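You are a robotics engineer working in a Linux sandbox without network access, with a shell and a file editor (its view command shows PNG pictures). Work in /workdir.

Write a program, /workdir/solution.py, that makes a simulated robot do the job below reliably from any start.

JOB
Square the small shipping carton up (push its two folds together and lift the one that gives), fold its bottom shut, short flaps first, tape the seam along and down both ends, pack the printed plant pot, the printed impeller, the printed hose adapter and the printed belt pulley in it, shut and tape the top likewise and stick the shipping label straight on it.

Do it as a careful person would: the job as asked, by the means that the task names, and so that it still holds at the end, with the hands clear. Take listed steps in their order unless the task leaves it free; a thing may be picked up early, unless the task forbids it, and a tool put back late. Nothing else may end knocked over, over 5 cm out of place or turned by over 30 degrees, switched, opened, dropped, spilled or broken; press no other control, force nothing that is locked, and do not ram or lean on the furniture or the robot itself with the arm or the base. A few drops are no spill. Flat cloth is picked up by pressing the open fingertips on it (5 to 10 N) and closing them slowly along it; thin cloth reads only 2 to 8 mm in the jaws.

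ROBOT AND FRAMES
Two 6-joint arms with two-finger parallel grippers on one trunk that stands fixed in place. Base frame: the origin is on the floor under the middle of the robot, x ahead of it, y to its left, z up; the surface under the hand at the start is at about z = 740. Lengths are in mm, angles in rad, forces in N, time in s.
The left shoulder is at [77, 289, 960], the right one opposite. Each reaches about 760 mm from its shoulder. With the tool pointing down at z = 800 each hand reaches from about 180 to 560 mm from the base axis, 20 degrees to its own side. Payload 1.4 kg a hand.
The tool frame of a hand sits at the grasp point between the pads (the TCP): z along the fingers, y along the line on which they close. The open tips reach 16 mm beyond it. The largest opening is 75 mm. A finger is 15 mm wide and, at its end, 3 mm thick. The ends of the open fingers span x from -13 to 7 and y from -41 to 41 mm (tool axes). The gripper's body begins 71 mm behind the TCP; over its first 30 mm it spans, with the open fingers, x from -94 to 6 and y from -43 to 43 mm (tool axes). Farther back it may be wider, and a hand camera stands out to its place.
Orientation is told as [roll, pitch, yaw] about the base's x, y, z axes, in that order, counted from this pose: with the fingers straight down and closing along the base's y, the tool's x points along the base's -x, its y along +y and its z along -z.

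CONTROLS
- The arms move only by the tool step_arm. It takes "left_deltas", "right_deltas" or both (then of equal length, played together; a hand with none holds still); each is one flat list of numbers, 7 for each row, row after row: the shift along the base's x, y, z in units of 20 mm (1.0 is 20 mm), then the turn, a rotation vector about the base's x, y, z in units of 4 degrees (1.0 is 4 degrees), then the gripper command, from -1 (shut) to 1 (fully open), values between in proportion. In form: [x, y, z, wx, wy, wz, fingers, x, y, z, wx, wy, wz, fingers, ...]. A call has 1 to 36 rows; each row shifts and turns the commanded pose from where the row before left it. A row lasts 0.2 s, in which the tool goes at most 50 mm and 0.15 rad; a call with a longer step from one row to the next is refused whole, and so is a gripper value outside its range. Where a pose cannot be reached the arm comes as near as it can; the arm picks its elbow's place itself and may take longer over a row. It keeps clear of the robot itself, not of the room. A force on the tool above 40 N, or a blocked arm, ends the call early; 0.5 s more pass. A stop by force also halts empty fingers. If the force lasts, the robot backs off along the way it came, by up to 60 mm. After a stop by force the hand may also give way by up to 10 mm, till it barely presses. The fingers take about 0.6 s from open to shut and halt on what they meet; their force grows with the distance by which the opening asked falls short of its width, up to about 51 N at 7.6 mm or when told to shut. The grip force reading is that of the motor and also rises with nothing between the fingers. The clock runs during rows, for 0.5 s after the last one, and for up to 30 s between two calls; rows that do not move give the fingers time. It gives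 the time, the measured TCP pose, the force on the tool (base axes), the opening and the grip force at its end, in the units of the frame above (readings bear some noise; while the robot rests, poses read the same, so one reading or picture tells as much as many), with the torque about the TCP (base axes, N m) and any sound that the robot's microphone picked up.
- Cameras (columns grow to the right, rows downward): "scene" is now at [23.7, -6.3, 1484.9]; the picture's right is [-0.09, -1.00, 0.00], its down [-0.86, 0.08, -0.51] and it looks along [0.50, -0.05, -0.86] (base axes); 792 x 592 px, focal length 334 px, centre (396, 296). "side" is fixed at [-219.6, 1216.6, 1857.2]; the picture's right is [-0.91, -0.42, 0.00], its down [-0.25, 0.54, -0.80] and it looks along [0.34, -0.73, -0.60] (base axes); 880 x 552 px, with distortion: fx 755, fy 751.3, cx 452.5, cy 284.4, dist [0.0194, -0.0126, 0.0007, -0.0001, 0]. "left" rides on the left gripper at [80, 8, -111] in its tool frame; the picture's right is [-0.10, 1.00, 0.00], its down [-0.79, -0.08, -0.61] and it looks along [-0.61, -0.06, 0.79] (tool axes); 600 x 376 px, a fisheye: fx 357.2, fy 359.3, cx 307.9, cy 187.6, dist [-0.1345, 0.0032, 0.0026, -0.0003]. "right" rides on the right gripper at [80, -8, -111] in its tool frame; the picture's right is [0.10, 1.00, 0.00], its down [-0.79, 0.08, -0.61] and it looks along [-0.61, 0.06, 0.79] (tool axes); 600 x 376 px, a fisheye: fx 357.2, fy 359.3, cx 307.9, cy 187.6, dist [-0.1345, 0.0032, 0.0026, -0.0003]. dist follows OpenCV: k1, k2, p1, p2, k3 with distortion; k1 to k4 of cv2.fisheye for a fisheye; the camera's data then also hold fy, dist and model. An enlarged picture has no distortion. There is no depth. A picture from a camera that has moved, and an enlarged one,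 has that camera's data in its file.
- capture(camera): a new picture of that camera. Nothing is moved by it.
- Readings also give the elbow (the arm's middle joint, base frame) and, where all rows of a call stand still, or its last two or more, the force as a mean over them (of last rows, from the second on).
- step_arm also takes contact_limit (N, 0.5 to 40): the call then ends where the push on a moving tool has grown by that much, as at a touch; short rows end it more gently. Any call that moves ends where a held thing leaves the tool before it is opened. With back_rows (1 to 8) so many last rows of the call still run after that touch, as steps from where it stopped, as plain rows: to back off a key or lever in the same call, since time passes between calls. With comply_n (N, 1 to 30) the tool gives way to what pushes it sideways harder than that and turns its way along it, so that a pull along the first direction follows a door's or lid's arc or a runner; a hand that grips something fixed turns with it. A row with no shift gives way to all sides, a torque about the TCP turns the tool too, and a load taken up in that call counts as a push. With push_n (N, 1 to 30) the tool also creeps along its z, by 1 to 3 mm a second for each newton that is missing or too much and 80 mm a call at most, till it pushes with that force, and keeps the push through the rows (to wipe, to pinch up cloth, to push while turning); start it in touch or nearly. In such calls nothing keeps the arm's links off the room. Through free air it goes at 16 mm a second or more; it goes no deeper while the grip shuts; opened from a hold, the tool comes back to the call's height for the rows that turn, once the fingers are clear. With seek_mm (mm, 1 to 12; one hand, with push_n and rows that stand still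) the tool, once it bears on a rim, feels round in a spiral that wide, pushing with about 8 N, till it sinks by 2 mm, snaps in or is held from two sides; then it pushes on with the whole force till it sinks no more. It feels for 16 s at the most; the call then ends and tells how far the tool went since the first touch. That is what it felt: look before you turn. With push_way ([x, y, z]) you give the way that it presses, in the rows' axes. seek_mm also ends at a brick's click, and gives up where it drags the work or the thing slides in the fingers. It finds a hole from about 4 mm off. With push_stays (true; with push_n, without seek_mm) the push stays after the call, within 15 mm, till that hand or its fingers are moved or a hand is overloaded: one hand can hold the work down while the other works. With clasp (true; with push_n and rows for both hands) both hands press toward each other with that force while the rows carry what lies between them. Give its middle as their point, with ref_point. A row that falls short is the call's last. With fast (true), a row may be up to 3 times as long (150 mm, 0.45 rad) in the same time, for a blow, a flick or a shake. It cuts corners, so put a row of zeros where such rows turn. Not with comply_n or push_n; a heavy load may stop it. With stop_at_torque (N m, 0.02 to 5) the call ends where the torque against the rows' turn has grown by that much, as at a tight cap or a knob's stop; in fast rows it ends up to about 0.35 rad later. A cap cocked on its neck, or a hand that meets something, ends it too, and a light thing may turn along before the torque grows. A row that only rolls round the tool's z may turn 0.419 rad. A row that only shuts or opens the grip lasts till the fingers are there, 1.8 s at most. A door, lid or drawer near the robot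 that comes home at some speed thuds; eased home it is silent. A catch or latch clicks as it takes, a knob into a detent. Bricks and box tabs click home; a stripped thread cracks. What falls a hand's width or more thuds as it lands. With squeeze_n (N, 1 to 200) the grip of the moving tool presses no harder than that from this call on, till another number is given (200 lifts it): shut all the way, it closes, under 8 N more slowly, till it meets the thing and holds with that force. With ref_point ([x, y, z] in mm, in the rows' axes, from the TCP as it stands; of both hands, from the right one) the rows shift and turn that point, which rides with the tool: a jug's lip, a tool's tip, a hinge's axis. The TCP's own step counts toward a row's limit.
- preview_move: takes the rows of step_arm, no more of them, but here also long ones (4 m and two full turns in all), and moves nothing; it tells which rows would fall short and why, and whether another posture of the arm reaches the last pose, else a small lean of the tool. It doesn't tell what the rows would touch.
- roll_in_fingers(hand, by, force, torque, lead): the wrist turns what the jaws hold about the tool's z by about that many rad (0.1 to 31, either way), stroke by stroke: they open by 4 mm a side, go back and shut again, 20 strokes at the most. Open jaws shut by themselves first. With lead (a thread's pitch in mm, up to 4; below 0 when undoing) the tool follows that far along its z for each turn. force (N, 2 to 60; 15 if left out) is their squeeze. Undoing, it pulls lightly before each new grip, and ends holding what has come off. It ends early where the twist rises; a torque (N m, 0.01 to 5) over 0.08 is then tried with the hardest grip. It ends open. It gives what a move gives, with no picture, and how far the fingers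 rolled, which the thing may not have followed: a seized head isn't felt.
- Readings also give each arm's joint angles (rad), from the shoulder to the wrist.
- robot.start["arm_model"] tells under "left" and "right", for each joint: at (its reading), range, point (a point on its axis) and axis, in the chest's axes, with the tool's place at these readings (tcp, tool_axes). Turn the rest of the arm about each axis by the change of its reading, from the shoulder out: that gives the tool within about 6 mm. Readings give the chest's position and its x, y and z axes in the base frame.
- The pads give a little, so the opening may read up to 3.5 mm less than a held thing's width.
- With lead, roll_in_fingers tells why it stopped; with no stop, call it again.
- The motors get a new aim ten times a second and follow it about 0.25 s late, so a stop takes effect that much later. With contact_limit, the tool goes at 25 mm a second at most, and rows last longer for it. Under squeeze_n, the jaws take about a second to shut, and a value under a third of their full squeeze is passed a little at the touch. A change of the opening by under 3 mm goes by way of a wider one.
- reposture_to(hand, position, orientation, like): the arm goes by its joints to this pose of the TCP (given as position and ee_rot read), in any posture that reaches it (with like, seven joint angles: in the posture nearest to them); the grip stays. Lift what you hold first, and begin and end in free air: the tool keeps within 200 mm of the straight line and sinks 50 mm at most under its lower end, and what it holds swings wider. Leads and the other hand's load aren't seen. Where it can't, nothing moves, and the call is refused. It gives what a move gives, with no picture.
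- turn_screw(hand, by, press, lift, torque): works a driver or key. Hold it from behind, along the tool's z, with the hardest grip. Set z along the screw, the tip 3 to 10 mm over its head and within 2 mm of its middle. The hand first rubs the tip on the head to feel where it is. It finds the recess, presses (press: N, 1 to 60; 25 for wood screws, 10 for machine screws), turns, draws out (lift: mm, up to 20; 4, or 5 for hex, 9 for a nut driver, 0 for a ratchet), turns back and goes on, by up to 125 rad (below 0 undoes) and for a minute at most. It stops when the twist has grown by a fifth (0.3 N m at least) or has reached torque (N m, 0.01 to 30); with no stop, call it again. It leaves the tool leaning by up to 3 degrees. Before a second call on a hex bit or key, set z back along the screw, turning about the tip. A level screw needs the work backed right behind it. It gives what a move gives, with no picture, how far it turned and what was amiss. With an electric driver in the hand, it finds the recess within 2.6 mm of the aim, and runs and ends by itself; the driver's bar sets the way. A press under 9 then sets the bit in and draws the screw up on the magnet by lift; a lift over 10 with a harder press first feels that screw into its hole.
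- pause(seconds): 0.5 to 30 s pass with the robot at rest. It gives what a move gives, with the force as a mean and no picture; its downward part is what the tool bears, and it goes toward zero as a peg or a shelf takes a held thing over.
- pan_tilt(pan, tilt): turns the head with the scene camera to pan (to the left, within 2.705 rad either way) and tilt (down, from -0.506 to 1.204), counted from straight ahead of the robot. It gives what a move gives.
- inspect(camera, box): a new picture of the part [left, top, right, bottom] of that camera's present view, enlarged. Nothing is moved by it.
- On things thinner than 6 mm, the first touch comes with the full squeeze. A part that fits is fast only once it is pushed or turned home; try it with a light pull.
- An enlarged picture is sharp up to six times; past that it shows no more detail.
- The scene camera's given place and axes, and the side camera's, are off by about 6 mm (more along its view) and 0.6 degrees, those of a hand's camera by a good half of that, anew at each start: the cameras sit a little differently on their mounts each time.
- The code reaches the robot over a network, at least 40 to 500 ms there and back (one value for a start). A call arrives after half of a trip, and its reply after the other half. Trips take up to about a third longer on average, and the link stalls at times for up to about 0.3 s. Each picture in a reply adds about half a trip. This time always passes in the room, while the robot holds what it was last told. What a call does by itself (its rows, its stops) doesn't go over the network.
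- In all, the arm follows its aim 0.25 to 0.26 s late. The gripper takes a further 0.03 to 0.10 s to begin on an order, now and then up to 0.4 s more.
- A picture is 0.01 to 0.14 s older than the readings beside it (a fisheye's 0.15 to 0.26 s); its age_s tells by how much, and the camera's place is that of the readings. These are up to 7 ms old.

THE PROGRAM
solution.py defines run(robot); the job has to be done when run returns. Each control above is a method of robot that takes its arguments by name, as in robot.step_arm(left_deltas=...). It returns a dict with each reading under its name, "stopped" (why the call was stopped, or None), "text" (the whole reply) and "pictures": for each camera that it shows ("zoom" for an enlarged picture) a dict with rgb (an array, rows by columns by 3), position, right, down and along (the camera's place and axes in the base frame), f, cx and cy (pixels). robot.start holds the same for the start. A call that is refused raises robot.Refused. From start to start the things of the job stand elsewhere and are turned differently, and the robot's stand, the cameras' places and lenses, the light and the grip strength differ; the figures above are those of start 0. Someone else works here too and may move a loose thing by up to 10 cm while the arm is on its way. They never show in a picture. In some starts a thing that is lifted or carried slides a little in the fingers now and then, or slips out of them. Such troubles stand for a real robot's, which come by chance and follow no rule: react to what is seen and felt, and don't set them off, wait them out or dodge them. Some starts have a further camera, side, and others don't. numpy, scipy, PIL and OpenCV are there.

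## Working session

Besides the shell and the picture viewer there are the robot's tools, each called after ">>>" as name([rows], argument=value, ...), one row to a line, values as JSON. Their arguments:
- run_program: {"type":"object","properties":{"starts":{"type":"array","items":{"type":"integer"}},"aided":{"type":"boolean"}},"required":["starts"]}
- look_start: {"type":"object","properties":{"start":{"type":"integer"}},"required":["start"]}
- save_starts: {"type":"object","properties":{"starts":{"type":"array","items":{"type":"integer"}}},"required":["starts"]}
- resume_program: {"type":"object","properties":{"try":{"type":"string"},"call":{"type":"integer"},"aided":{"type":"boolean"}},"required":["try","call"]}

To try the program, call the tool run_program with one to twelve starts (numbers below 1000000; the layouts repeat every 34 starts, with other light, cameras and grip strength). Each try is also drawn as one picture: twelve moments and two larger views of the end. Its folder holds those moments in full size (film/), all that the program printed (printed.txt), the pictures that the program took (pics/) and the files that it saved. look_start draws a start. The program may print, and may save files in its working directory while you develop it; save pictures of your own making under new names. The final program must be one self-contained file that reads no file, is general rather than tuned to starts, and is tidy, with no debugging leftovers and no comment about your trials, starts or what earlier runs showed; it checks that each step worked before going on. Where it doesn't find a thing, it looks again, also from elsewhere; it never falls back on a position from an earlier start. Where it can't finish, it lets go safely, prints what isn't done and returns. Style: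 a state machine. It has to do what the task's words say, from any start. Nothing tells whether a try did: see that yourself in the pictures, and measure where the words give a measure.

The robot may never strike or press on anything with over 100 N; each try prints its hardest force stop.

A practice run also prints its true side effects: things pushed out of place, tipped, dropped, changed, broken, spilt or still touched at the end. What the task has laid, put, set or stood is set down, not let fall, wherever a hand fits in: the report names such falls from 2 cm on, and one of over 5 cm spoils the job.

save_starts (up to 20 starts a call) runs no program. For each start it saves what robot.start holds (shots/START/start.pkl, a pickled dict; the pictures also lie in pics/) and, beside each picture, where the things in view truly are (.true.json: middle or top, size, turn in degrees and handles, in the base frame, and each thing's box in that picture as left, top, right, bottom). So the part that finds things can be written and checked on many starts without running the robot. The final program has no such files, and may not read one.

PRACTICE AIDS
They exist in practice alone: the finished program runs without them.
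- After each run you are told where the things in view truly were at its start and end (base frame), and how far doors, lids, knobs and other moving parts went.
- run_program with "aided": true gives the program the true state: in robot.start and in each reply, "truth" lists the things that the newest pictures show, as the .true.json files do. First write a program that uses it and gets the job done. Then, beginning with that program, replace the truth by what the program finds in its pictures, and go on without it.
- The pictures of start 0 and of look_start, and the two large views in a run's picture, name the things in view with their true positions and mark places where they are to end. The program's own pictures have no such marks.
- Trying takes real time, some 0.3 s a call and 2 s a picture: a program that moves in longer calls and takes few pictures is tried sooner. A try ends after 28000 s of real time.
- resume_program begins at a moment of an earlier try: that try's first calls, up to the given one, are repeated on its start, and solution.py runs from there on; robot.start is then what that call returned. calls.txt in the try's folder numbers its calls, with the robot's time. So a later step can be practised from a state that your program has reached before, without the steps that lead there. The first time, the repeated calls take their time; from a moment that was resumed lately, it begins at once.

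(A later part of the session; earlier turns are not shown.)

```bash
cd /workdir && cat src/30_arms.py src/40_poses.py
```

```text
# ---------------------------------------------------------------- the arms

LOWEST = vec(-2.583, -1.536, .035, -1.536, .035, -2.059)
HIGHEST = vec(3.019, 2.059, 3.054, 1.536, 3.107, 2.059)
STIFFNESS = vec(80, 80, 80, 10, 10, 10)                     # N m per rad
UPPER_ARM, FOREARM, FOREARM_BEND = 264.0, math.hypot(245, 60), math.atan2(60, 245)
DOWN = np.diag([-1.0, 1.0, -1.0])
REST = np.radians([0, -30, 100, 35, 90, 0])
TIP = 16.0
SHUT, WIDE = 0.0, 75.0


class Aim(namedtuple("Aim", "position axes loads opening", defaults=((), None))):
    """Where the tool is to be, the (force, point) pairs that it is to exert there, and how far its fingers open."""

    @property
    def tip(self):
        return self.position + TIP * self.axes[:, 2]

    def shifted(self, shift):
        return Aim(self.position + shift, self.axes, tuple((force, at + shift) for force, at in self.loads), self.opening)

    def back(self, distance):
        return self.free().shifted(-distance * self.axes[:, 2])

    def free(self):
        return self._replace(loads=())

    def pushing(self, force, at=None):
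        return self._replace(loads=self.loads + ((force, self.tip if at is None else at),))

    def opened(self, opening):
        return self._replace(opening=opening)


def fingertip(point, tool, opening=None):
    return Aim(point - TIP * tool[:, 2], tool, (), opening)


# What a hand carries, in the tool's frame: spheres round it, its weight and where that acts.
Burden = namedtuple("Burden", "spheres weight centre")


def joints(hand, aim):
    """The joint angles for an aim, and how far it lies inside the arm's reach, roughly in mm."""
    side, x, z = SIDE[hand], aim.axes[:, 0], aim.axes[:, 2]
    wrist = aim.position - 166.3 * z - 44 * x - (60, 300 * side, 960)
    swing = math.atan2(wrist[1], wrist[0])
    out = vec(math.cos(swing), math.sin(swing), 0)
    yaw = math.asin(max(-1.0, min(1.0, z[1] * out[0] - z[0] * out[1])))
    pitch = (math.atan2(-z[2], z @ out) + math.pi / 2) % (2 * math.pi) - math.pi / 2
    ahead, up = wrist @ out - 20 - 74 * math.cos(pitch), wrist[2] + 74 * math.sin(pitch)
    span = math.hypot(ahead, up)
    bend = math.acos(max(-1.0, min(1.0, (span ** 2 - UPPER_ARM ** 2 - FOREARM ** 2) / (2 * UPPER_ARM * FOREARM))))
    shoulder = math.atan2(ahead, up) - math.atan2(FOREARM * math.sin(bend), UPPER_ARM + FOREARM * math.cos(bend))
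    elbow = bend + FOREARM_BEND
    under = -math.sin(pitch) * out - math.cos(pitch) * Z
    roll = math.atan2(x @ cross(z, under), x @ under)
    q = vec(-side * swing, shoulder, elbow, pitch - shoulder - elbow + math.pi / 2, math.pi / 2 + side * yaw, -side * roll)
    return q, min(200 * min((q - LOWEST).min(), (HIGHEST - q).min()), UPPER_ARM + FOREARM - span)


def links(hand, q):
    """The tool's pose at joint angles, with a point on each joint's axis, those axes, and the forearm's start."""
    side = SIDE[hand]
    out = vec(math.cos(q[0]), -side * math.sin(q[0]), 0)
    left = vec(-out[1], out[0], 0)
    fore, pitch = q[1] + q[2] - math.pi / 2, q[1] + q[2] + q[3] - math.pi / 2
    base = vec(60, 300 * side, 960)
    shoulder = base + 20 * out
    elbow = shoulder + UPPER_ARM * (math.sin(q[1]) * out + math.cos(q[1]) * Z)
    forward, over = math.cos(fore) * out - math.sin(fore) * Z, math.sin(fore) * out + math.cos(fore) * Z
    knuckle = elbow + 245 * forward + 60 * over
    straight, up = math.cos(pitch) * out - math.sin(pitch) * Z, math.sin(pitch) * out + math.cos(pitch) * Z
    wrist = knuckle + 74 * straight
    yaw, roll = side * (q[4] - math.pi / 2), -side * q[5]
    z = math.cos(yaw) * straight + math.sin(yaw) * left
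    y = math.cos(yaw) * left - math.sin(yaw) * straight
    x, y = math.sin(roll) * y - math.cos(roll) * up, math.cos(roll) * y + math.sin(roll) * up
    tool = Aim(wrist + 166.3 * z + 44 * x, np.column_stack([x, y, z]))
    points, turns = vec(base, shoulder, elbow, knuckle, wrist, wrist), vec(-side * Z, left, left, left, side * up, -side * z)
    return tool, points, turns, elbow + 50 * forward + 60 * over


def hand_spheres(opening):
    fingers = [(x, side * (opening / 2 + y), z, r) for side in (1, -1) for x, y, z, r in
               ((-3, 0, 8, 8), (-12, 2, -12, 13), (-8, 8, -45, 15), (-40, 11, -42, 15), (-72, 12, -58, 17))]
    return np.vstack([beads((-44, 0, -166), (-44, 0, -105), 32, 3), beads((10, 0, -110), (62, 0, -112), 10, 4), [(80, 0, -113, 22)],
                      [(x, y, -86, 23) for x in (-75, -44, -12) for y in (-24, 24)], fingers])


def arm_spheres(hand, q, opening=SHUT, burden=None):
    """Spheres round an arm, from the shoulder out, its hand and what that carries."""
    tool, (_, shoulder, elbow, knuckle, wrist, _), turns, forearm = links(hand, q)
    share = np.arange(6)[:, None] / 5
    centres = np.vstack([shoulder + share[1:] * (elbow - shoulder), forearm + share * (knuckle - forearm),
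                         (knuckle + wrist) / 2, wrist, wrist + 50 * SIDE[hand] * turns[4]])
    held = HAND_SPHERES[round(opening / 5)]
    held = held.copy() if burden is None else np.vstack([held, burden.spheres])
    held[:, :3] = tool.position + held[:, :3] @ tool.axes.T
    return np.vstack([np.column_stack([centres, ARM_RADII]), held])


ARM_RADII = vec([36, 36, 36, 40, 42] + [38] * 6 + [40, 33, 34])
HAND_SPHERES = [hand_spheres(opening) for opening in range(0, 80, 5)]


def command_for(hand, aim, burden=None):
    """The pose to command so that the soft joints, giving way to the loads, bring the tool to the aim."""
    loads = aim.loads + (((burden.weight * Z, aim.position + aim.axes @ burden.centre),) if burden else ())
    if not loads:
        return aim
    q = joints(hand, aim)[0]
    nominal, points, turns, _ = links(hand, q)
    torques = sum((np.cross(at - points, force) * turns).sum(1) for force, at in loads) / 1000
    bent = links(hand, q + torques / STIFFNESS)[0]
    return Aim(aim.position + bent.position - nominal.position, bent.axes)


def find_route(start, goal, room, wanted=28):
    """Joint angles that lead from start to goal, by two growing trees; room(q) is the clearance there."""
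    ends = [(q, room(q) - 3) for q in (start, goal)]

    def is_free(a, b):
        count = math.ceil(np.abs(b - a).max() / .045) + 1
        for share in sorted(np.linspace(0, 1, count), key=lambda s: abs(s - .5)):
            q = a + share * (b - a)
            if room(q) < min(wanted, *(spare + 60 * np.abs(q - end).max() for end, spare in ends)):
                return False
        return True

    if is_free(start, goal):
        return [goal]
    random = np.random.default_rng(1)
    trees = [[[start]], [[goal]]]
    for attempt in range(1500):
        grown, other = trees[attempt % 2], trees[1 - attempt % 2]
        target = start + random.random() * (goal - start) + random.normal(size=6) * .6 * min(1.5, .4 + attempt / 100) - vec(0, .3, 0, 0, 0, 0)
        target = np.clip(target, LOWEST + vec(1.2, .4, .5, .1, .3, .05), HIGHEST - vec(1.6, .3, .4, .1, .3, .05))
        branch = min(grown, key=lambda path: norm(path[-1] - target))
        target = branch[-1] + (target - branch[-1]) * min(1, .7 / norm(target - branch[-1]))
        if not is_free(branch[-1], target):
            continue
        grown.append(branch + [target])
        meeting = min(other, key=lambda path: norm(path[-1] - target))
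        if is_free(target, meeting[-1]):
            path = (grown[-1] + meeting[::-1])[::1 if attempt % 2 == 0 else -1]
            short = [start]
            while len(path) > 1:
                path = path[next(i for i in range(len(path) - 1, 0, -1) if i == 1 or is_free(path[0], path[i])):]
                short.append(path[0])
            return short[1:]
    return None


class Arms:
    """Moves the two arms and keeps track of what they were last told."""

    def __init__(self, robot):
        self.robot = robot
        self.reading = robot.start
        self.burden = dict.fromkeys(HANDS)
        self.opening = {hand: self.width(hand) for hand in HANDS}
        self.aim = {hand: self.pose(hand) for hand in HANDS}
        self.command = dict(self.aim)
        self.sounds = []

    def pose(self, hand):
        return Aim(vec(self.reading[hand + "_position"]), Rotation.from_euler("xyz", self.reading[hand + "_ee_rot"]).as_matrix() @ DOWN)

    def width(self, hand):
        return float(self.reading[hand + "_gripper_width"])

    def spheres(self, hand):
        return arm_spheres(hand, joints(hand, self.pose(hand))[0], max(0, min(WIDE, self.width(hand))), self.burden[hand])

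    def note(self, reply):
        self.reading = reply
        self.sounds += [line for line in reply["text"].splitlines() if line.startswith("heard")]

    def pause(self, seconds):
        self.note(self.robot.pause(seconds=seconds))

    def move(self, speed=25, turn=7, squeeze=None, **ways):
        """Plays aims (one or a list for each hand) together, at so many mm and degrees a row at the most."""
        ways = {hand: way if isinstance(way, list) else [way] for hand, way in ways.items()}
        rows = {hand: [] for hand in ways}
        for aims in zip(*ways.values()):
            deltas = {}
            for hand, aim in zip(ways, aims):
                before, after = self.command[hand], command_for(hand, aim, self.burden[hand])
                deltas[hand] = (after.position - before.position, turn_between(before.axes, after.axes))
                self.aim[hand], self.command[hand] = aim, after
                self.opening[hand] = self.opening[hand] if aim.opening is None else aim.opening
            count = max(1, *(math.ceil(max(norm(shift) / speed, norm(angle) / turn)) for shift, angle in deltas.values()))
            for hand, (shift, angle) in deltas.items():
                rows[hand] += [[*shift / count / 20, *angle / count / 4, self.opening[hand] / WIDE * 2 - 1]] * count
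        options = {"squeeze_n": squeeze} if squeeze else {}
        for first in range(0, len(next(iter(rows.values()))), 36):
            try:
                self.note(self.robot.step_arm(**{hand + "_deltas": [float(v) for row in rows[hand][first:first + 36] for v in row]
                                                 for hand in ways}, **options))
                fault = self.reading["stopped"] or ("out of reach" in self.reading["text"] and "a pose was out of reach")
            except self.robot.Refused as refusal:
                fault = str(refusal)
            if fault:
                for hand in ways:
                    self.aim[hand] = self.command[hand] = self.pose(hand)
                raise Trouble(f"the move ended early: {fault}")

    def fingers(self, hand, opening, squeeze=200):
        """Opens or shuts the fingers and gives their width."""
        self.move(squeeze=squeeze, **{hand: self.aim[hand].opened(opening)})
        return self.width(hand)

    def beyond(self, hand, aim, point=None):
        """How far a point that rides with the tool, by default its tip, is from where the aim puts it."""
        point, pose = aim.tip if point is None else point, self.pose(hand)
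        return pose.position + pose.axes @ aim.axes.T @ (point - aim.position) - point

    def touch(self, most=30, **feelers):
        """Feels along a way from an aim, for each hand (aim, way[, point]), till the tool bears on something.

        The command leads by 10 mm, and a tool that does not follow it is in touch. Gives how far along the way that is.
        """
        depths = dict.fromkeys(feelers, 0.0)
        for _ in range(8):
            self.move(6, **{hand: aim.free().shifted((depths[hand] + 10) * way) for hand, (aim, way, *_) in feelers.items()})
            found = {hand: self.beyond(hand, aim, *point) @ way for hand, (aim, way, *point) in feelers.items()}
            if all(abs(found[hand] - depths[hand]) < 2.5 for hand in feelers):
                return found
            if max(found.values()) > most:
                break
            depths = found
        raise Trouble("nothing was felt where it should be")

    def settle(self, hand):
        """Takes out what the tool, in free air, has come to rest off its aim."""
        aim = self.aim[hand]
        error = aim.position - self.pose(hand).position
        if norm(error) > 2:
            self.move(**{hand: aim.shifted(.8 * error)})

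    def resync(self, hand):
        """Tells the arm its aim afresh and in full, since a stop leaves it open what it was last told."""
        aim = self.aim[hand]
        with suppress(self.robot.Refused):
            self.note(self.robot.reposture_to(hand=hand, position=aim.position.tolist(), like=list(self.reading[hand + "_joint angles"]),
                                              orientation=Rotation.from_matrix(aim.axes @ DOWN).as_euler("xyz").tolist()))
            self.command[hand] = aim

    def travel(self, obstacles, speed=36, **goals):
        """Brings hands to their aims through free air, round the obstacles and each other."""
        here = {hand: joints(hand, self.pose(hand))[0] for hand in HANDS}
        ways = {}
        for hand, goal in goals.items():
            q, spare = joints(hand, goal)
            if spare < 0:
                raise Trouble(f"the {hand} hand cannot reach {goal.position.round()}")
            other = OTHER[hand]
            beside = arm_spheres(other, here[other], self.opening[other], self.burden[other])

            def room(angles):
                spheres = arm_spheres(hand, angles, WIDE if goal.opening else self.opening[hand], self.burden[hand])
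                wrist = spheres[12]
                return min(clearance(spheres, obstacles + TRUNK), separation(spheres, beside) - 20,
                           math.hypot(wrist[0] - 60, wrist[1] - 300 * SIDE[hand]) - 70 if wrist[0] > 0 else -1)

            route = find_route(np.clip(here[hand], LOWEST, HIGHEST), q, room)
            if route is None:
                raise Trouble(f"no way found for the {hand} arm")
            ways[hand], here[hand] = self.spread(hand, [here[hand]] + route, speed), q
        if len(ways) == 2:
            count = max(map(len, ways.values()))
            both = {hand: way + way[-1:] * (count - len(way)) for hand, way in ways.items()}
            shapes = [[arm_spheres(hand, q, WIDE, self.burden[hand]) for q in both[hand]] for hand in HANDS]
            turns = [both] if min(map(separation, *shapes)) > 50 else [{hand: way} for hand, way in ways.items()]
        else:
            turns = [ways]
        for together in turns:
            self.move(48, 8.4, **{hand: [links(hand, q)[0].opened(goals[hand].opening) for q in way[:-1]] + [goals[hand]]
                                  for hand, way in together.items()})

    @staticmethod
    def spread(hand, route, speed):
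        """One set of joint angles a row along a route, slower at its corners and ends."""
        rows = []
        for a, b in zip(route, route[1:]):
            poses = [links(hand, q)[0] for q in np.linspace(a, b, 9)]
            count = 8 * max(max(norm(p.position - o.position) / speed, norm(turn_between(o.axes, p.axes)) / (speed / 4.7))
                            for o, p in zip(poses, poses[1:]))
            pace = np.r_[.5, np.ones(max(0, math.ceil(count - 1))), .5]
            rows += [a + share * (b - a) for share in np.cumsum(pace) / pace.sum()]
        return rows


def rest_aim(hand):
    return links(hand, REST)[0]


# ---------------------------------------------------------------- the poses of each manoeuvre

SQUARE_ON, ASLANT = 90.0, 135.0           # the seam's heading for two-handed work, and for taping
SPREAD = 12                               # how far the short top flaps stand out for packing


def outward(hand, point):
    """The level direction from a shoulder to a point."""
    return unit(level(point - (60, 300 * SIDE[hand], 0)))


def from_above(hand, point, tilt, roll=0, opening=None):
    """The fingertips at a point, with the tool leaning away from its shoulder."""
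    way = outward(hand, point)
    return fingertip(point, axes(leaning(way, tilt), -way) @ rot(Z, roll), opening)


def drag_aim(hand, flat, height):
    point = flat.at(70 if hand == "left" else -190, 0, height)
    return from_above(hand, point, float(np.clip((norm(level(point - (60, 300 * SIDE[hand], 0))) - 330) / 6, 5, 45)), 0, SHUT)


def pin_aim(flat, across, height):
    """The left fingertips, which slip in between the near flaps and hold the lower one down."""
    way = heading(flat.yaw - 107)
    return fingertip(flat.at(-20, across, height), axes(leaning(way, 33), cross(Z, way)), SHUT)


def hold_aim(flat, height):
    """The right fingertips on the far flaps, opposite the left ones."""
    return from_above("right", flat.at(-10, 92, height), 30, 0, SHUT)


def fold_aim(flat, angle, radius=150, height=3):
    """The right fingertips on the fold that gives, with the end wall raised to an angle."""
    lean = .3 + .25 * float(np.clip((angle - 60) / 40, 0, 1))
    tool = axes(.1 * flat.across + lean * flat.along - (1.02 - .4 * lean) * Z, -flat.across)
    return fingertip(flat.at(-112 - radius * cos(angle), -30, height + radius * sin(angle)), tool, SHUT)


# A quarter turn about the seam's direction, near side up. The carton swings between two fingertips, so they take it
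# level with its centre of gravity and on the near side of that. From the middle of the walls, as the carton is before:
# how far it reaches down and away from the robot, and where the fingertips go (away, up).
Quarter = namedtuple("Quarter", "below beyond axle dips slants")
STAND_UP = Quarter(FLANK, TUBE, (-39, -2), (45, 100), (52, 52))
LAY_DOWN = Quarter(TUBE, FLANK, (-54, -6), (42, 100), (56, 52))
SET_UPRIGHT = Quarter(FLANK, WALL / 2 + 3, (-41, -2), (45, 108), (52, 48))
SHOVE = Quarter(72, 0, (0, 0), (45, 45), (54, 54))          # for sliding the standing carton, without a turn

# The ways in which the carton with the taped bottom can be: the box that it fills, and the turn that it needs next.
Posture = namedtuple("Posture", "low high quarter")
POSTURES = {"upside down": Posture((-END, -FLANK, 0), (END, FLANK, UPSIDE_DOWN), LAY_DOWN),
            "lying": Posture((-END, -WALL / 2 - 4, 0), (END, TUBE, 2 * FLANK), SET_UPRIGHT),
            "backwards": Posture((-END, -TUBE, 0), (END, WALL / 2 + 4, 2 * FLANK), STAND_UP),
            "open": Posture((-END, -FLANK, 0), (END, FLANK, UPRIGHT + FLAP), None)}


def clasp_aim(hand, carton, quarter, share, lift=0, gap=0, force=0):
    """The shut fingertips on an end wall, part of the way through a quarter turn."""
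    inward, turn = -SIDE[hand] * carton.along, rot(carton.along, 90 * share)
    dip, slant = (np.interp(share, (0, 1), ends) for ends in (quarter.dips, quarter.slants))
    tool = axes(cos(slant) * leaning(carton.across, 90 - dip) + sin(slant) * inward, inward)
    height = quarter.beyond * sin(90 * share) + quarter.below * cos(90 * share) + lift
    point = carton.at(SIDE[hand] * (END + gap), 0, height) + turn @ (quarter.axle[0] * carton.across + quarter.axle[1] * Z)
    return fingertip(point, tool, SHUT).pushing(force * inward)


def slide_aim(hand, carton, height):
    """The shut fingertips on the squared carton's upper side, to slide it about."""
    return from_above(hand, carton.at(SIDE[hand] * 88, 0, height), 32, 0, SHUT)


def short_flap_aim(hand, carton, top, angle, gap=0, force=0, radius=50):
    out = SIDE[hand] * carton.along
    up_the_flap, off_the_flap = cos(angle) * Z - sin(angle) * out, cos(angle) * out + sin(angle) * Z
    point = carton.at(SIDE[hand] * 108.5, 0, top - 8) + radius * up_the_flap + (6 + gap) * off_the_flap
    tilt = float(np.interp(angle, (0, 75, 115, 165), (50, 25, 25, 8)))
    return fingertip(point, axes(leaning(-out, tilt), out), SHUT).pushing(-force * off_the_flap)


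def spread_aim(hand, carton, angle, gap=0, force=0, radius=55):
    """The shut fingertips inside a short top flap, which is folded out by an angle."""
    out = SIDE[hand] * carton.along
    up_the_flap, onto_the_flap = cos(angle) * Z + sin(angle) * out, cos(angle) * out - sin(angle) * Z
    point = carton.at(SIDE[hand] * 108.5, 0, UPRIGHT - 8) + radius * up_the_flap - (6 + gap) * onto_the_flap
    return fingertip(point, axes(leaning(carton.across, 12), -carton.across), SHUT).pushing(force * onto_the_flap)


def pinch_aim(carton, top, angle=0, lift=0, down=0, opening=None):
    """The left fingers round the end of the far long flap, which is folded in by an angle."""
    t, n = carton.along, carton.across
    up_the_flap = cos(angle) * Z - sin(angle) * n
    tool = axes(-sin(62) * t - cos(62) * up_the_flap, cos(62) * t - sin(62) * up_the_flap)
    aim = Aim(carton.at(80, 74.5, top - 4 + lift) + 50 * up_the_flap, tool, (), opening)
    return aim.pushing(-down * Z, carton.at(30))


def near_flap_aim(carton, top, angle, gap=0, force=0):
    n = carton.across
    up_the_flap, off_the_flap = cos(angle) * Z + sin(angle) * n, sin(angle) * Z - cos(angle) * n
    point = carton.at(-35, -74.5, top - 4) + np.interp(angle, (30, 70), (52, 58)) * up_the_flap + (4 + gap) * off_the_flap
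    return fingertip(point, axes(leaning(n, 55 - angle / 3) + .25 * carton.along, -n), SHUT).pushing(-force * off_the_flap)


def straddle_aim(carton, top, angle=90, gap=0, force=0):
    """The left fingertips, one over each long flap; the far flap is folded in by an angle."""
    n = carton.across
    up_the_flap, off_the_flap = cos(angle) * Z - sin(angle) * n, sin(angle) * Z + cos(angle) * n
    point = carton.at(70, 74.5, top - 4) + 46 * up_the_flap + (5 + gap) * off_the_flap
    return fingertip(point - 31 * n, axes(leaning(-carton.along, 27), -Z), 60).pushing(-force * off_the_flap, point)


def steady_aim(carton, top, force=0):
    """The left fingertips on the top beside the seam, clear of the tape gun at the left end."""
    way = heading(carton.yaw - 220)
    return fingertip(carton.at(18, 30, top), axes(leaning(way, 55), -way) @ rot(Z, -10), SHUT).pushing(-force * Z)


# A grip on the tape gun's handle: the tool's pose in the gun's frame. The gun is fetched by the plain one and
# works by the reversed one, with the hand's camera towards the roll.
PLAIN_GRIP = Aim(vec(-80, -17, -4), DOWN)
REVERSED_GRIP = Aim(vec(-42, -17, -4), axes(leaning(X, 10), X))


def gun_grip_aim(gun, grip, lift=0, opening=None):
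    return Aim(gun.put(grip.position + (GUN_HALF + lift) * Z), gun.axes @ grip.axes, (), opening)


def gun_burden(grip):
    spheres = np.column_stack([(GUN_SPHERES[:, :3] - grip.position) @ grip.axes, GUN_SPHERES[:, 3]])
    return Burden(spheres, 5.0, (vec(25, -5, -3) - grip.position) @ grip.axes)


def roller_aim(carton, grip, along, height, pitch, force=np.zeros(3), across=0):
    """The hand's pose that puts the roller's axis square across the seam; at pitch 0 the gun points straight down."""
    t = carton.along
    x, y = leaning(-t, pitch), -leaning(t, 90 - pitch)
    gun = np.column_stack([x, y, cross(x, y)])
    point = carton.at(along, across, height)
    return Aim(point + gun @ (grip.position - ROLLER), gun @ grip.axes).pushing(force, point)


def part_aim(part, spot, way, tilt, height=0, opening=None):
    """The fingers round a part, the tool leaning along a way with its camera trailing."""
    return Aim(spot.at(0, 0, height + part.grip + TIP * cos(tilt)), axes(leaning(way, tilt), -way), (), opening)


def part_burden(part, tilt):
    radius, height = part_size(part)
    down = vec(sin(tilt), 0, cos(tilt))
    return Burden(np.r_[down * (part.grip + TIP * cos(tilt) - height / 2), radius + 3][None], 0, np.zeros(3))


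TILTS = (8, 20, 35, 47)                   # at more than the last, the hand's camera would meet the table

# Where each part goes in the carton, how far the tool leans so that the hand fits in, where the hand enters, and at
# what height it moves aside. The places are a little too far out: the hand then nudges the carton, and so is at its wall.
Slot = namedtuple("Slot", "along across tilt entry height")
SLOTS = {IMPELLER: Slot(-84, 24, 40, -60, 26), PULLEY: Slot(84, -24, 40, 61, 26),
         ADAPTER: Slot(33, 25, 14, 25, 42), POT: Slot(-26, -25, 11, -19, 52)}
FLOOR = 7.0


def slot_aim(part, carton, along, across, height):
    """The hand with a part, so high over the carton's floor. High up it leans more, which lengthens its reach."""
    tilt = max(SLOTS[part].tilt, np.interp(height, (75, 120, 200), (11, 24, 38)))
    return part_aim(part, Spot(*carton.at(along, across)[:2], 0), -SIDE[part.hand] * carton.along, tilt, FLOOR + height)


def label_goal(carton):
    return Spot(*carton.at(0, -18)[:2], carton.yaw)


def label_aim(label, height, skew, tilt, depth=13, opening=None):
    """The left fingers above and below the label's free end, at an angle to its length; the label dips by the tilt."""
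    way = heading(label.yaw + 180 + skew)
    tool = rot(label.across, tilt) @ axes(way, cross(Z, way))
    return fingertip(label.at(LABEL_LENGTH / 2, 0, height) + depth * way, tool, opening)


def label_burden(skew):
    return Burden(np.r_[rot(Y, -skew) @ vec(0, 0, 45), 50][None], 0, np.zeros(3))


def smoothing_aim(label, along, height, force=0):
    """The right fingertips on the label's middle line."""
    way = heading(label.yaw - 50)
    return fingertip(label.at(along, 0, height), axes(leaning(way, 35), -way), SHUT).pushing(-force * Z)
```

```bash
cd /workdir && cat src/50_plan.py; sed -n 1,260p src/60_job.py
```

```text
# ---------------------------------------------------------------- where to work

class Sweep:
    """The room that some poses take up, with the carton's or the gun's own, and how near they come to the arms' limits."""

    def __init__(self, poses, *clouds):
        self.reach, spheres = 999, []
        for hand, aim, *burden in poses:
            q, spare = joints(hand, aim)
            self.reach = min(self.reach, spare)
            spheres.append(arm_spheres(hand, q, aim.opening or SHUT, *burden))
        self.spheres = np.vstack(spheres + list(clouds))

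    def cost(self, obstacles, room=22, trunk_room=14):
        return shortfall(self.reach, 35) + shortfall(clearance(self.spheres, TRUNK), trunk_room) + shortfall(clearance(self.spheres, obstacles), room)


def shortfall(value, wanted):
    return max(0, wanted - value) ** 2


def cheapest(cost, candidates):
    costs = [cost(candidate) for candidate in candidates]
    return candidates[int(np.argmin(costs))], min(costs)


def squaring_sweep(flat):
    poses = [("left", pin_aim(flat, -140, 0))] + [("right", fold_aim(flat, angle)) for angle in (30, 90, 135)]
    poses += [("right", fold_aim(flat, 0, 163)), ("right", hold_aim(flat, 5))] + [(hand, clasp_aim(hand, flat, STAND_UP, 0, 0, 20)) for hand in HANDS]
    leaning_wall = [cloud(flat, (END + rise, -TUBE, rise), (END + rise, TUBE, rise)) for rise in (25, 50, 75, 105)]
    return Sweep(poses, cloud(flat, FLAT_LOW, FLAT_HIGH), *leaning_wall)


def square_on_sweep(carton):
    poses = [("left", pinch_aim(carton, top, opening=50).back(back)) for top in (UPRIGHT, UPSIDE_DOWN) for back in (0, 60)]
    for hand in HANDS:
        poses += [(hand, clasp_aim(hand, carton, quarter, share, lift, gap)) for quarter in (STAND_UP, LAY_DOWN, SET_UPRIGHT)
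                  for share, lift, gap in ((0, 0, 22), (.4, 15, 0), (1, 15, 0), (1, 0, 22))]
        poses += [(hand, short_flap_aim(hand, carton, UPSIDE_DOWN, angle)) for angle in (0, 160)]
    poses += [(part.hand, slot_aim(part, carton, SLOTS[part].entry, 0, height)) for part in (ADAPTER, POT) for height in (75, 200)]
    return Sweep(poses, cloud(carton, (-END, -TUBE, 0), (END, TUBE, 2 * FLANK)))


def taping_sweep(carton):
    poses = [(hand, slide_aim(hand, carton, UPSIDE_DOWN + 30)) for hand in HANDS]
    for top in (UPRIGHT, UPSIDE_DOWN):
        poses += [("left", pinch_aim(carton, top, 66)), ("left", straddle_aim(carton, top, 90, 80)), ("left", steady_aim(carton, top))]
        poses += [("right", roller_aim(carton, REVERSED_GRIP, along, top + up, pitch), gun_burden(REVERSED_GRIP))
                  for along, up, pitch in ((-145, -50, -15), (-135, 20, -15), (98, 7, 15), (124, -50, 52), (150, 40, 40))]
    return Sweep(poses, cloud(carton, (-END, -FLANK, 0), (END, FLANK, UPSIDE_DOWN)))


def gun_sweep(gun, grips):
    poses = [("right", gun_grip_aim(gun, grip, lift, 56)) for grip in grips for lift in (0, 70)]
    return Sweep(poses, gun.put(GUN_SPHERES + vec(0, 0, GUN_HALF, 0)))


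def part_sweep(hand, part, spot, way, tilt):
    aim = part_aim(part, spot, way, tilt, opening=WIDE)
    return Sweep([(hand, aim), (hand, aim.shifted(70 * Z))])


def best_grasp(hand, part, spot, tilts, obstacles):
    """The way and tilt for picking up a part, and what they cost."""
    natural = azimuth(outward(hand, spot.origin))

    def cost(choice):
        return part_sweep(hand, part, spot, heading(natural + choice[0]), choice[1]).cost(obstacles, 16, 30) + (choice[0] / 20) ** 2 + choice[1] / 5

    (turn, tilt), least = cheapest(cost, [(turn, tilt) for turn in range(-105, 106, 15) for tilt in tilts])
    return heading(natural + turn), tilt, least


def best_label_grip(label, obstacles):
    """The angle to the label's length and the tilt at which the left hand takes it best."""
    def cost(choice):
        grip = label_aim(label, LABEL_HEIGHT, *choice, opening=36)
        poses = [("left", aim) for aim in (grip, grip.back(40), grip.shifted(70 * label.along + 60 * Z))]
        return Sweep(poses).cost(obstacles, 10, 30) + (choice[0] / 3) ** 2 + (choice[1] / 2) ** 2

    return cheapest(cost, [(skew, tilt) for skew in range(-50, 51, 5) for tilt in (10, 20, 30, 40, 50)])[0]


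class Plan:
    """Spots for squaring the carton, for two-handed work, for taping, and for laying the gun down in between."""

    def __init__(self, scene):
        self.scene = scene
        self.fixed = scene.fixed_boxes()
        self.parts = [part_box(part, spot) for part, spot in scene.parts.items()]
        home = gun_boxes(scene.gun)
        self.square_on = self.station(square_on_sweep, SQUARE_ON, Spot(425, 0, 0), FLANK + 15, self.fixed + home)
        self.taping = self.station(taping_sweep, ASLANT, Spot(450, -80, 0), 130, self.fixed)
        self.squaring = self.station(squaring_sweep, SQUARE_ON, scene.carton, 135, self.fixed + home)
        if self.squaring_cost(scene.carton) < self.squaring_cost(self.squaring) + 60:
            self.squaring = scene.carton
        self.later = np.vstack([square_on_sweep(self.square_on).spheres, taping_sweep(self.taping).spheres])
        self.parking = self.parking_spot()

    def inland(self, point):
        """How far a point lies behind the table's front edge."""
        return (point - self.scene.bench.origin) @ self.scene.bench.along

    def in_the_way(self, spheres, room=14):
        return sum(120 for box in self.parts if clearance(spheres, [box]) < room)

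    def station_cost(self, sweep_of, spot, inland, obstacles):
        sweep = sweep_of(spot)
        return sweep.cost(obstacles) + self.in_the_way(sweep.spheres) + 3 * shortfall(self.inland(spot.origin), inland)

    def squaring_cost(self, flat):
        return self.station_cost(squaring_sweep, flat, 135, self.fixed + gun_boxes(self.scene.gun)) + shortfall(8, abs(wrap(flat.yaw - SQUARE_ON)))

    def station(self, sweep_of, yaw, liked, inland, obstacles):
        def cost(spot):
            return self.station_cost(sweep_of, spot, inland, obstacles) + (spot.off(liked)[0] / 12) ** 2

        best = cheapest(cost, [Spot(x, y, yaw) for x in range(390, 520, 30) for y in range(-180, 121, 40)])[0]
        return cheapest(cost, [Spot(best.x + x, best.y + y, yaw) for x in range(-20, 21, 8) for y in (-20, 0, 20)])[0]

    def parking_cost(self, gun):
        if min(self.inland(gun.at(along)) for along in (-130, 130)) < 25 or clearance(gun.put(GUN_SPHERES + vec(0, 0, GUN_HALF, 0)), self.fixed) < 5:
            return 1e6
        sweep = gun_sweep(gun, (PLAIN_GRIP, REVERSED_GRIP))
        carton = Box(self.taping, (-END, -FLANK, 0), (END, FLANK, UPSIDE_DOWN))
        return sweep.cost(self.fixed + [carton]) + self.in_the_way(sweep.spheres, 28) + shortfall(clearance(self.later, gun_boxes(gun)), 22)

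    def parking_spot(self):
        spots = [Spot(x, y, yaw) for x in range(260, 621, 45) for y in range(-540, -259, 45) for yaw in (*range(-130, -50, 15), *range(45, 125, 15))]
        best = cheapest(self.parking_cost, spots)[0]
        return cheapest(self.parking_cost, [Spot(best.x + x, best.y + y, best.yaw + yaw) for x in range(-24, 25, 12)
                                            for y in range(-24, 25, 12) for yaw in (-7, 0, 7)])[0]

    def busy(self):
        """Spheres for all the room that the work will need."""
        flat = self.scene.carton
        dragged = [cloud(flat.towards(self.squaring, share), FLAT_LOW, FLAT_HIGH) for share in np.linspace(0, 1, 6)]
        turned = [cloud(self.square_on.towards(self.taping, share), (-END, -FLANK, 0), (END, FLANK, 10)) for share in (.3, .6)]
        return np.vstack([self.later, squaring_sweep(self.squaring).spheres, *dragged, *turned,
                          gun_sweep(self.parking, (PLAIN_GRIP, REVERSED_GRIP)).spheres, gun_sweep(self.scene.gun, (PLAIN_GRIP,)).spheres])

    def part_cost(self, part, spot, busy):
        """How badly a part at a spot hinders the work, or is out of reach when its turn comes."""
        others = [part_box(other, at) for other, at in self.scene.parts.items() if other != part]
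        carton = Box(self.square_on, (-END - 35, -FLANK, 0), (END + 35, FLANK, UPSIDE_DOWN))
        grasp = best_grasp(part.hand, part, spot, (SLOTS[part].tilt,), self.fixed + others + gun_boxes(self.parking) + [carton])[2]
        return grasp + 4 * shortfall(clearance(busy, [part_box(part, spot)]), 16)

    def better_spot(self, part):
        """The hand that should move a part before the work begins, and to which spot; that is None where it can stay."""
        busy, spot, bench = self.busy(), self.scene.parts[part], self.scene.bench
        present = self.part_cost(part, spot, busy)
        if present < 200:
            return part.hand, None
        now = self.scene.boxes(without=part)
        grasps = {hand: best_grasp(hand, part, spot, TILTS, now) for hand in HANDS}
        hand = min(HANDS, key=lambda side: grasps[side][2] + 400 * (side != part.hand))
        spots = [Spot(*bench.at(ahead, right)[:2], 0) for ahead in range(42, 400, 28) for right in range(20, 960, 28)]
        spots = [s for s in spots if clearance(np.r_[s.at(0, 0, 20), 27][None], now) > 22
                 and all(190 < norm(level(s.origin - (60, 300 * SIDE[side], 0))) < (560 if side == part.hand else 645) for side in (hand, part.hand))]
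        spots = sorted(spots, key=lambda s: 4 * shortfall(clearance(busy, [part_box(part, s)]), 25) + s.off(spot)[0] / 10)[:25]
        if not spots:
            return hand, None
        best, cost = cheapest(lambda s: self.part_cost(part, s, busy) + best_grasp(hand, part, s, grasps[hand][1:2], now)[2] + s.off(spot)[0] / 10, spots)
        return hand, best if cost < present - 40 else None


class Scene:
    """Where the things are, as last seen or left."""

    def __init__(self):
        self.bench = self.board = self.feeder = self.gun = self.carton = None
        self.carton_size = (FLAT_LOW, FLAT_HIGH)
        self.parts = {}

    def fixed_boxes(self, without=None):
        boxes = room_boxes(self.bench) if self.bench else []
        boxes += [board_box(self.board)] if self.board else []
        return boxes + ([Box(self.feeder, (-59, -60, 0), (83, 60, 76))] if self.feeder and without != "feeder" else [])

    def boxes(self, without=None):
        boxes = self.fixed_boxes(without) + [part_box(part, spot) for part, spot in self.parts.items() if part != without]
        boxes += gun_boxes(self.gun) if self.gun and without != "gun" else []
        return boxes + ([Box(self.carton, *self.carton_size)] if self.carton and without != "carton" else [])


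# ---------------------------------------------------------------- the job

STEPS = ("square the carton up", "fold its bottom shut", "tape its bottom", "pack the parts", "fold its top shut", "tape its top",
         "put the tape gun back", "stick the label on")
MOST_VISITS = {"make_room": 8, "turn_over": 10, "pack": 14, "recover": 16}          # 5 for any other state

Carried = namedtuple("Carried", "hand part spot tilt")


def together(aims_of, values):
    """Lists of aims for both hands, one for each value."""
    return {hand: [aims_of(hand, value) for value in values] for hand in HANDS}


class Job:
    """The state machine. A state does one step and returns the name of the next one."""

    def __init__(self, robot):
        self.arms = Arms(robot)
        self.eyes = Eyes(robot, self.arms)
        self.scene = Scene()
        self.plan = self.gun_home = None
        self.state = self.retry = "survey"
        self.visits = Counter()
        self.undone = list(STEPS)
        self.top = UPSIDE_DOWN          # the height of the face that is being shut
        self.hold = None                # how the left hand holds the long flaps down
        self.grip = None                # how the right hand holds the gun
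        self.carried = None             # the part that a hand holds
        self.skew = None                # how the left hand holds the label
        self.fallen_in = None           # a part that left the hand over the carton
        self.packed = []

    def run(self):
        while self.state != "done":
            self.step()
        print("Not done: " + "; ".join(self.undone) if self.undone else "The job is done.")

    def step(self):
        """Runs one state. After trouble the job recovers and goes on at self.retry, by default that same state."""
        state = self.state
        self.visits[state, self.top] += 1
        if self.visits[state, self.top] > MOST_VISITS.get(state, 5):
            state = "give_up"
        if state != "recover":
            self.retry = state
        try:
            self.state = getattr(self, state)()
        except Trouble as trouble:
            print(f"{state}: {trouble}")
            self.state = "recover"

    def finished(self, step):
        self.undone = [other for other in self.undone if other != step]

    # ------------------------------------------------------------ when something goes wrong

    def recover(self):
        self.let_go()
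        for part in PARTS if self.plan else ():
            if part not in self.scene.parts and part not in self.packed:
                self.look_for_lost(part)
        return self.retry

    def give_up(self):
        """Leaves the hands free and the gun where it was found."""
        self.hold = None
        for tidy_up in (self.let_go, self.return_label, self.let_go) + (self.return_gun, self.let_go) * 2 * bool(self.gun_home):
            with suppress(Trouble):
                tidy_up()
        return "done"

    def return_label(self):
        if self.skew is not None:
            over = label_aim(Spot(*self.scene.feeder.at(20)[:2], self.scene.feeder.yaw), LABEL_HEIGHT + 20, self.skew, 35)
            self.travel(left=over.shifted(70 * Z))
            self.arms.move(8, left=over)
            self.skew = self.arms.burden["left"] = None

    def let_go(self):
        """Draws the hands back, puts down what they still hold and brings them to rest."""
        arms = self.arms
        arms.pause(1.5)
        if self.grip and arms.width("right") < 10:
            self.grip = arms.burden["right"] = None
        if self.carried and arms.width(self.carried.hand) < 10:
            self.fallen_in = self.carried.part if self.over_carton(arms.pose(self.carried.hand).tip, 10) else None
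            self.carried = arms.burden[self.carried.hand] = None
        if self.skew is not None and arms.width("left") < .12:
            self.skew = arms.burden["left"] = None
        hands = ("right",) if self.hold else HANDS
        if self.hold:
            arms.move(8, left=self.hold)
        for hand in hands:
            with suppress(Trouble):
                self.draw_back(hand)
        if self.grip:
            self.lay_gun(self.plan.parking)
        if self.carried:
            self.stand_part(self.carried.spot)
        for hand in hands:
            self.rest(hand)
            arms.resync(hand)

    def draw_back(self, hand):
        """Frees the fingers of a sheet that they pinch, or lifts the hand off the work and out of the carton."""
        arms, here = self.arms, self.arms.pose(hand)
        if norm(here.position - rest_aim(hand).position) < 40:
            return
        if not arms.burden[hand] and arms.opening[hand] == SHUT and .12 < arms.width(hand) < 6:
            arms.move(8, **{hand: here})
            arms.fingers(hand, 22)
            arms.move(15, **{hand: here.back(70)})
        else:
            rim = TABLE + self.scene.carton_size[1][2] if self.over_carton(here.tip, -5) else TABLE
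            arms.move(12, **{hand: [here.back(10), here.back(10).shifted(max(45, rim + 35 - here.tip[2]) * Z)]})

    def look_for_lost(self, part):
        """A part that has left the hand is on the table, or in the carton if it was over that."""
        try:
            self.look_for_part(part)
        except Trouble:
            if part != self.fallen_in:
                raise
        if self.retry == "pack" and (part not in self.scene.parts or self.over_carton(self.scene.parts[part].origin, 20)):
            self.scene.parts.pop(part, None)
            self.packed.append(part)

    def over_carton(self, point, margin):
        carton = self.scene.carton
        return carton is not None and (np.abs((point - carton.origin) @ carton.axes)[:2] < vec(END, FLANK) + margin).all()

    # ------------------------------------------------------------ moving and looking

    def travel(self, without=None, speed=36, **goals):
        table = [table_box(self.scene.bench)] if self.scene.bench else []
        self.arms.travel(self.scene.boxes(without) + table, speed, **goals)

    def rest(self, *hands):
        self.travel(**{hand: rest_aim(hand) for hand in hands})

    def search(self, what, finder):
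        """Looks for a thing from straight ahead, then with the head turned, then from the resting hands."""
        found = finder(self.eyes.overview())
        for pan in () if found else (-.45, .45, 0):
            view = self.eyes.view(self.eyes.picture(pan, 1.05))
            found = found or finder(view)
        for hand in HANDS:
            if not found and not self.arms.burden[hand] and self.arms.pose(hand).position[2] > 1150:
                found = finder(self.eyes.from_hand(hand))
        if not found:
            raise Trouble(f"the {what} was not found")
        return found

    def look_for_gun(self):
        rough = self.search("tape gun", lambda view: find_gun(view, self.scene.bench))
        self.scene.gun = find_gun(self.eyes.close_up(rough.at(0, 0, 30), 260), self.scene.bench) or rough

    def without_gun(self, view):
        """Strikes the gun out of a view, since it has the colours of the carton and of a part."""
        view.hide([box.corners() for box in gun_boxes(self.scene.gun)] if self.scene.gun else [])
        return view

    def look_for_part(self, part, view=None):
        def finder(view):
            return find_part(self.without_gun(view), part, self.scene.bench)

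        self.scene.parts[part] = view and finder(view) or self.search(part.name, finder)

    def look_for_label(self):
        bench = self.scene.bench
        label = find_label(self.eyes.close_up(bench.at(270, 150, 60), 330), bench) or self.search("label", lambda view: find_label(view, bench))
        self.scene.feeder = Spot(*label.at(-LABEL_AHEAD)[:2], label.yaw)
        return label

    def carton_view(self, height=80):
        """A close-up of the carton, with other things of its colours struck out."""
        view = self.eyes.close_up(self.scene.carton.at(0, 0, height), 320)
        view.hide(board_pictures(self.scene.board, 16) if self.scene.board else [])
        return self.without_gun(view)

    def look_at_carton(self, shape, *extra, least=.75):
        """Updates the carton's spot and gives the shape's extra values."""
        view = self.carton_view()
        spot, values, quality = fit_carton(view, self.scene.carton, shape, extra)
        if quality < .88 or spot.off(self.scene.carton)[0] > 20:
            spot, values, quality = max((spot, values, quality), fit_carton(view, self.scene.carton, shape, extra, 100), key=lambda fit: fit[2])
        if quality < least:
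            raise Trouble("the carton does not look as it should")
        self.scene.carton = spot
        return values

    # ------------------------------------------------------------ getting ready

    def survey(self):
        scene = self.scene
        self.travel(**{hand: rest_aim(hand).opened(SHUT) for hand in HANDS})
        view = self.eyes.calibrate()
        scene.bench = find_bench(view) or self.search("table", find_bench)
        scene.carton = find_flat(view, scene.bench) or self.search("carton", lambda other: find_flat(other, scene.bench))
        self.look_for_gun()
        self.look_for_label()
        for part in PARTS:
            self.look_for_part(part, view)
        view.hide([scene.carton.put(corners(FLAT_LOW, FLAT_HIGH))])
        scene.board = find_board(view, scene.bench)
        self.plan = Plan(scene)
        return "make_room"

    def make_room(self):
        """Sets aside the parts that stand where the work is to be done."""
        for part in PARTS:
            self.set_aside(part)
        return "align"

    def set_aside(self, part):
        """Moves a part to a better spot, if it needs one."""
        hand, spot = self.plan.better_spot(part)
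        if spot:
            self.pick(hand, part, TILTS)
            self.stand_part(spot)
            self.rest(hand)

    def stand_part(self, spot):
        """Stands the part that is carried on the table."""
        hand, part, _, tilt = self.carried
        way, _, _ = best_grasp(hand, part, spot, (tilt,), self.scene.boxes())
        self.travel(**{hand: part_aim(part, spot, way, tilt, 60)})
        self.set_down(hand, part_aim(part, spot, way, tilt, 10))
        self.scene.parts[part] = spot
        self.arms.move(**{hand: part_aim(part, spot, way, tilt, 75)})

    def reach_round(self, hand, aim_of, spot, refine, thing):
        """Brings the open fingers round a thing, by the hand's camera and by the feel of the table.

        aim_of(spot) is the grip on it. Gives that grip as it turned out, or None where the thing is not at the spot.
        """
        arms = self.arms
        self.travel(**{hand: aim_of(spot).shifted(66 * Z)})
        seen = refine(self.eyes.from_hand(hand), spot, None)
        if seen and 15 < seen.off(spot)[0] < 45:
            spot = seen
            self.travel(thing, **{hand: aim_of(spot).shifted(66 * Z)})
            seen = refine(self.eyes.from_hand(hand), spot, None)
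        if not seen or seen.off(spot)[0] > 15:
            return None
        spot = Spot(*(spot.origin + .6 * (seen.origin - spot.origin - arms.beyond(hand, arms.aim[hand])))[:2], spot.yaw)
        grip = aim_of(spot)
        low = grip.shifted((TABLE + 14 - grip.tip[2]) * Z)
        arms.move(15, **{hand: [low.shifted(40 * Z), low.shifted(10 * Z)]})
        height = 14 - arms.touch(**{hand: (low, -Z)})[hand] - 7 * abs(grip.axes[2, 0])
        arms.move(**{hand: grip.shifted((height + 5) * Z)})
        seen = refine(self.eyes.from_hand(hand), spot, height)
        if not seen or seen.off(spot)[0] > 25:
            arms.move(15, **{hand: low.shifted(60 * Z)})
            return None
        grip = aim_of(seen).shifted((height + 3) * Z)
        arms.move(8, **{hand: grip})
        arms.settle(hand)
        return grip
```

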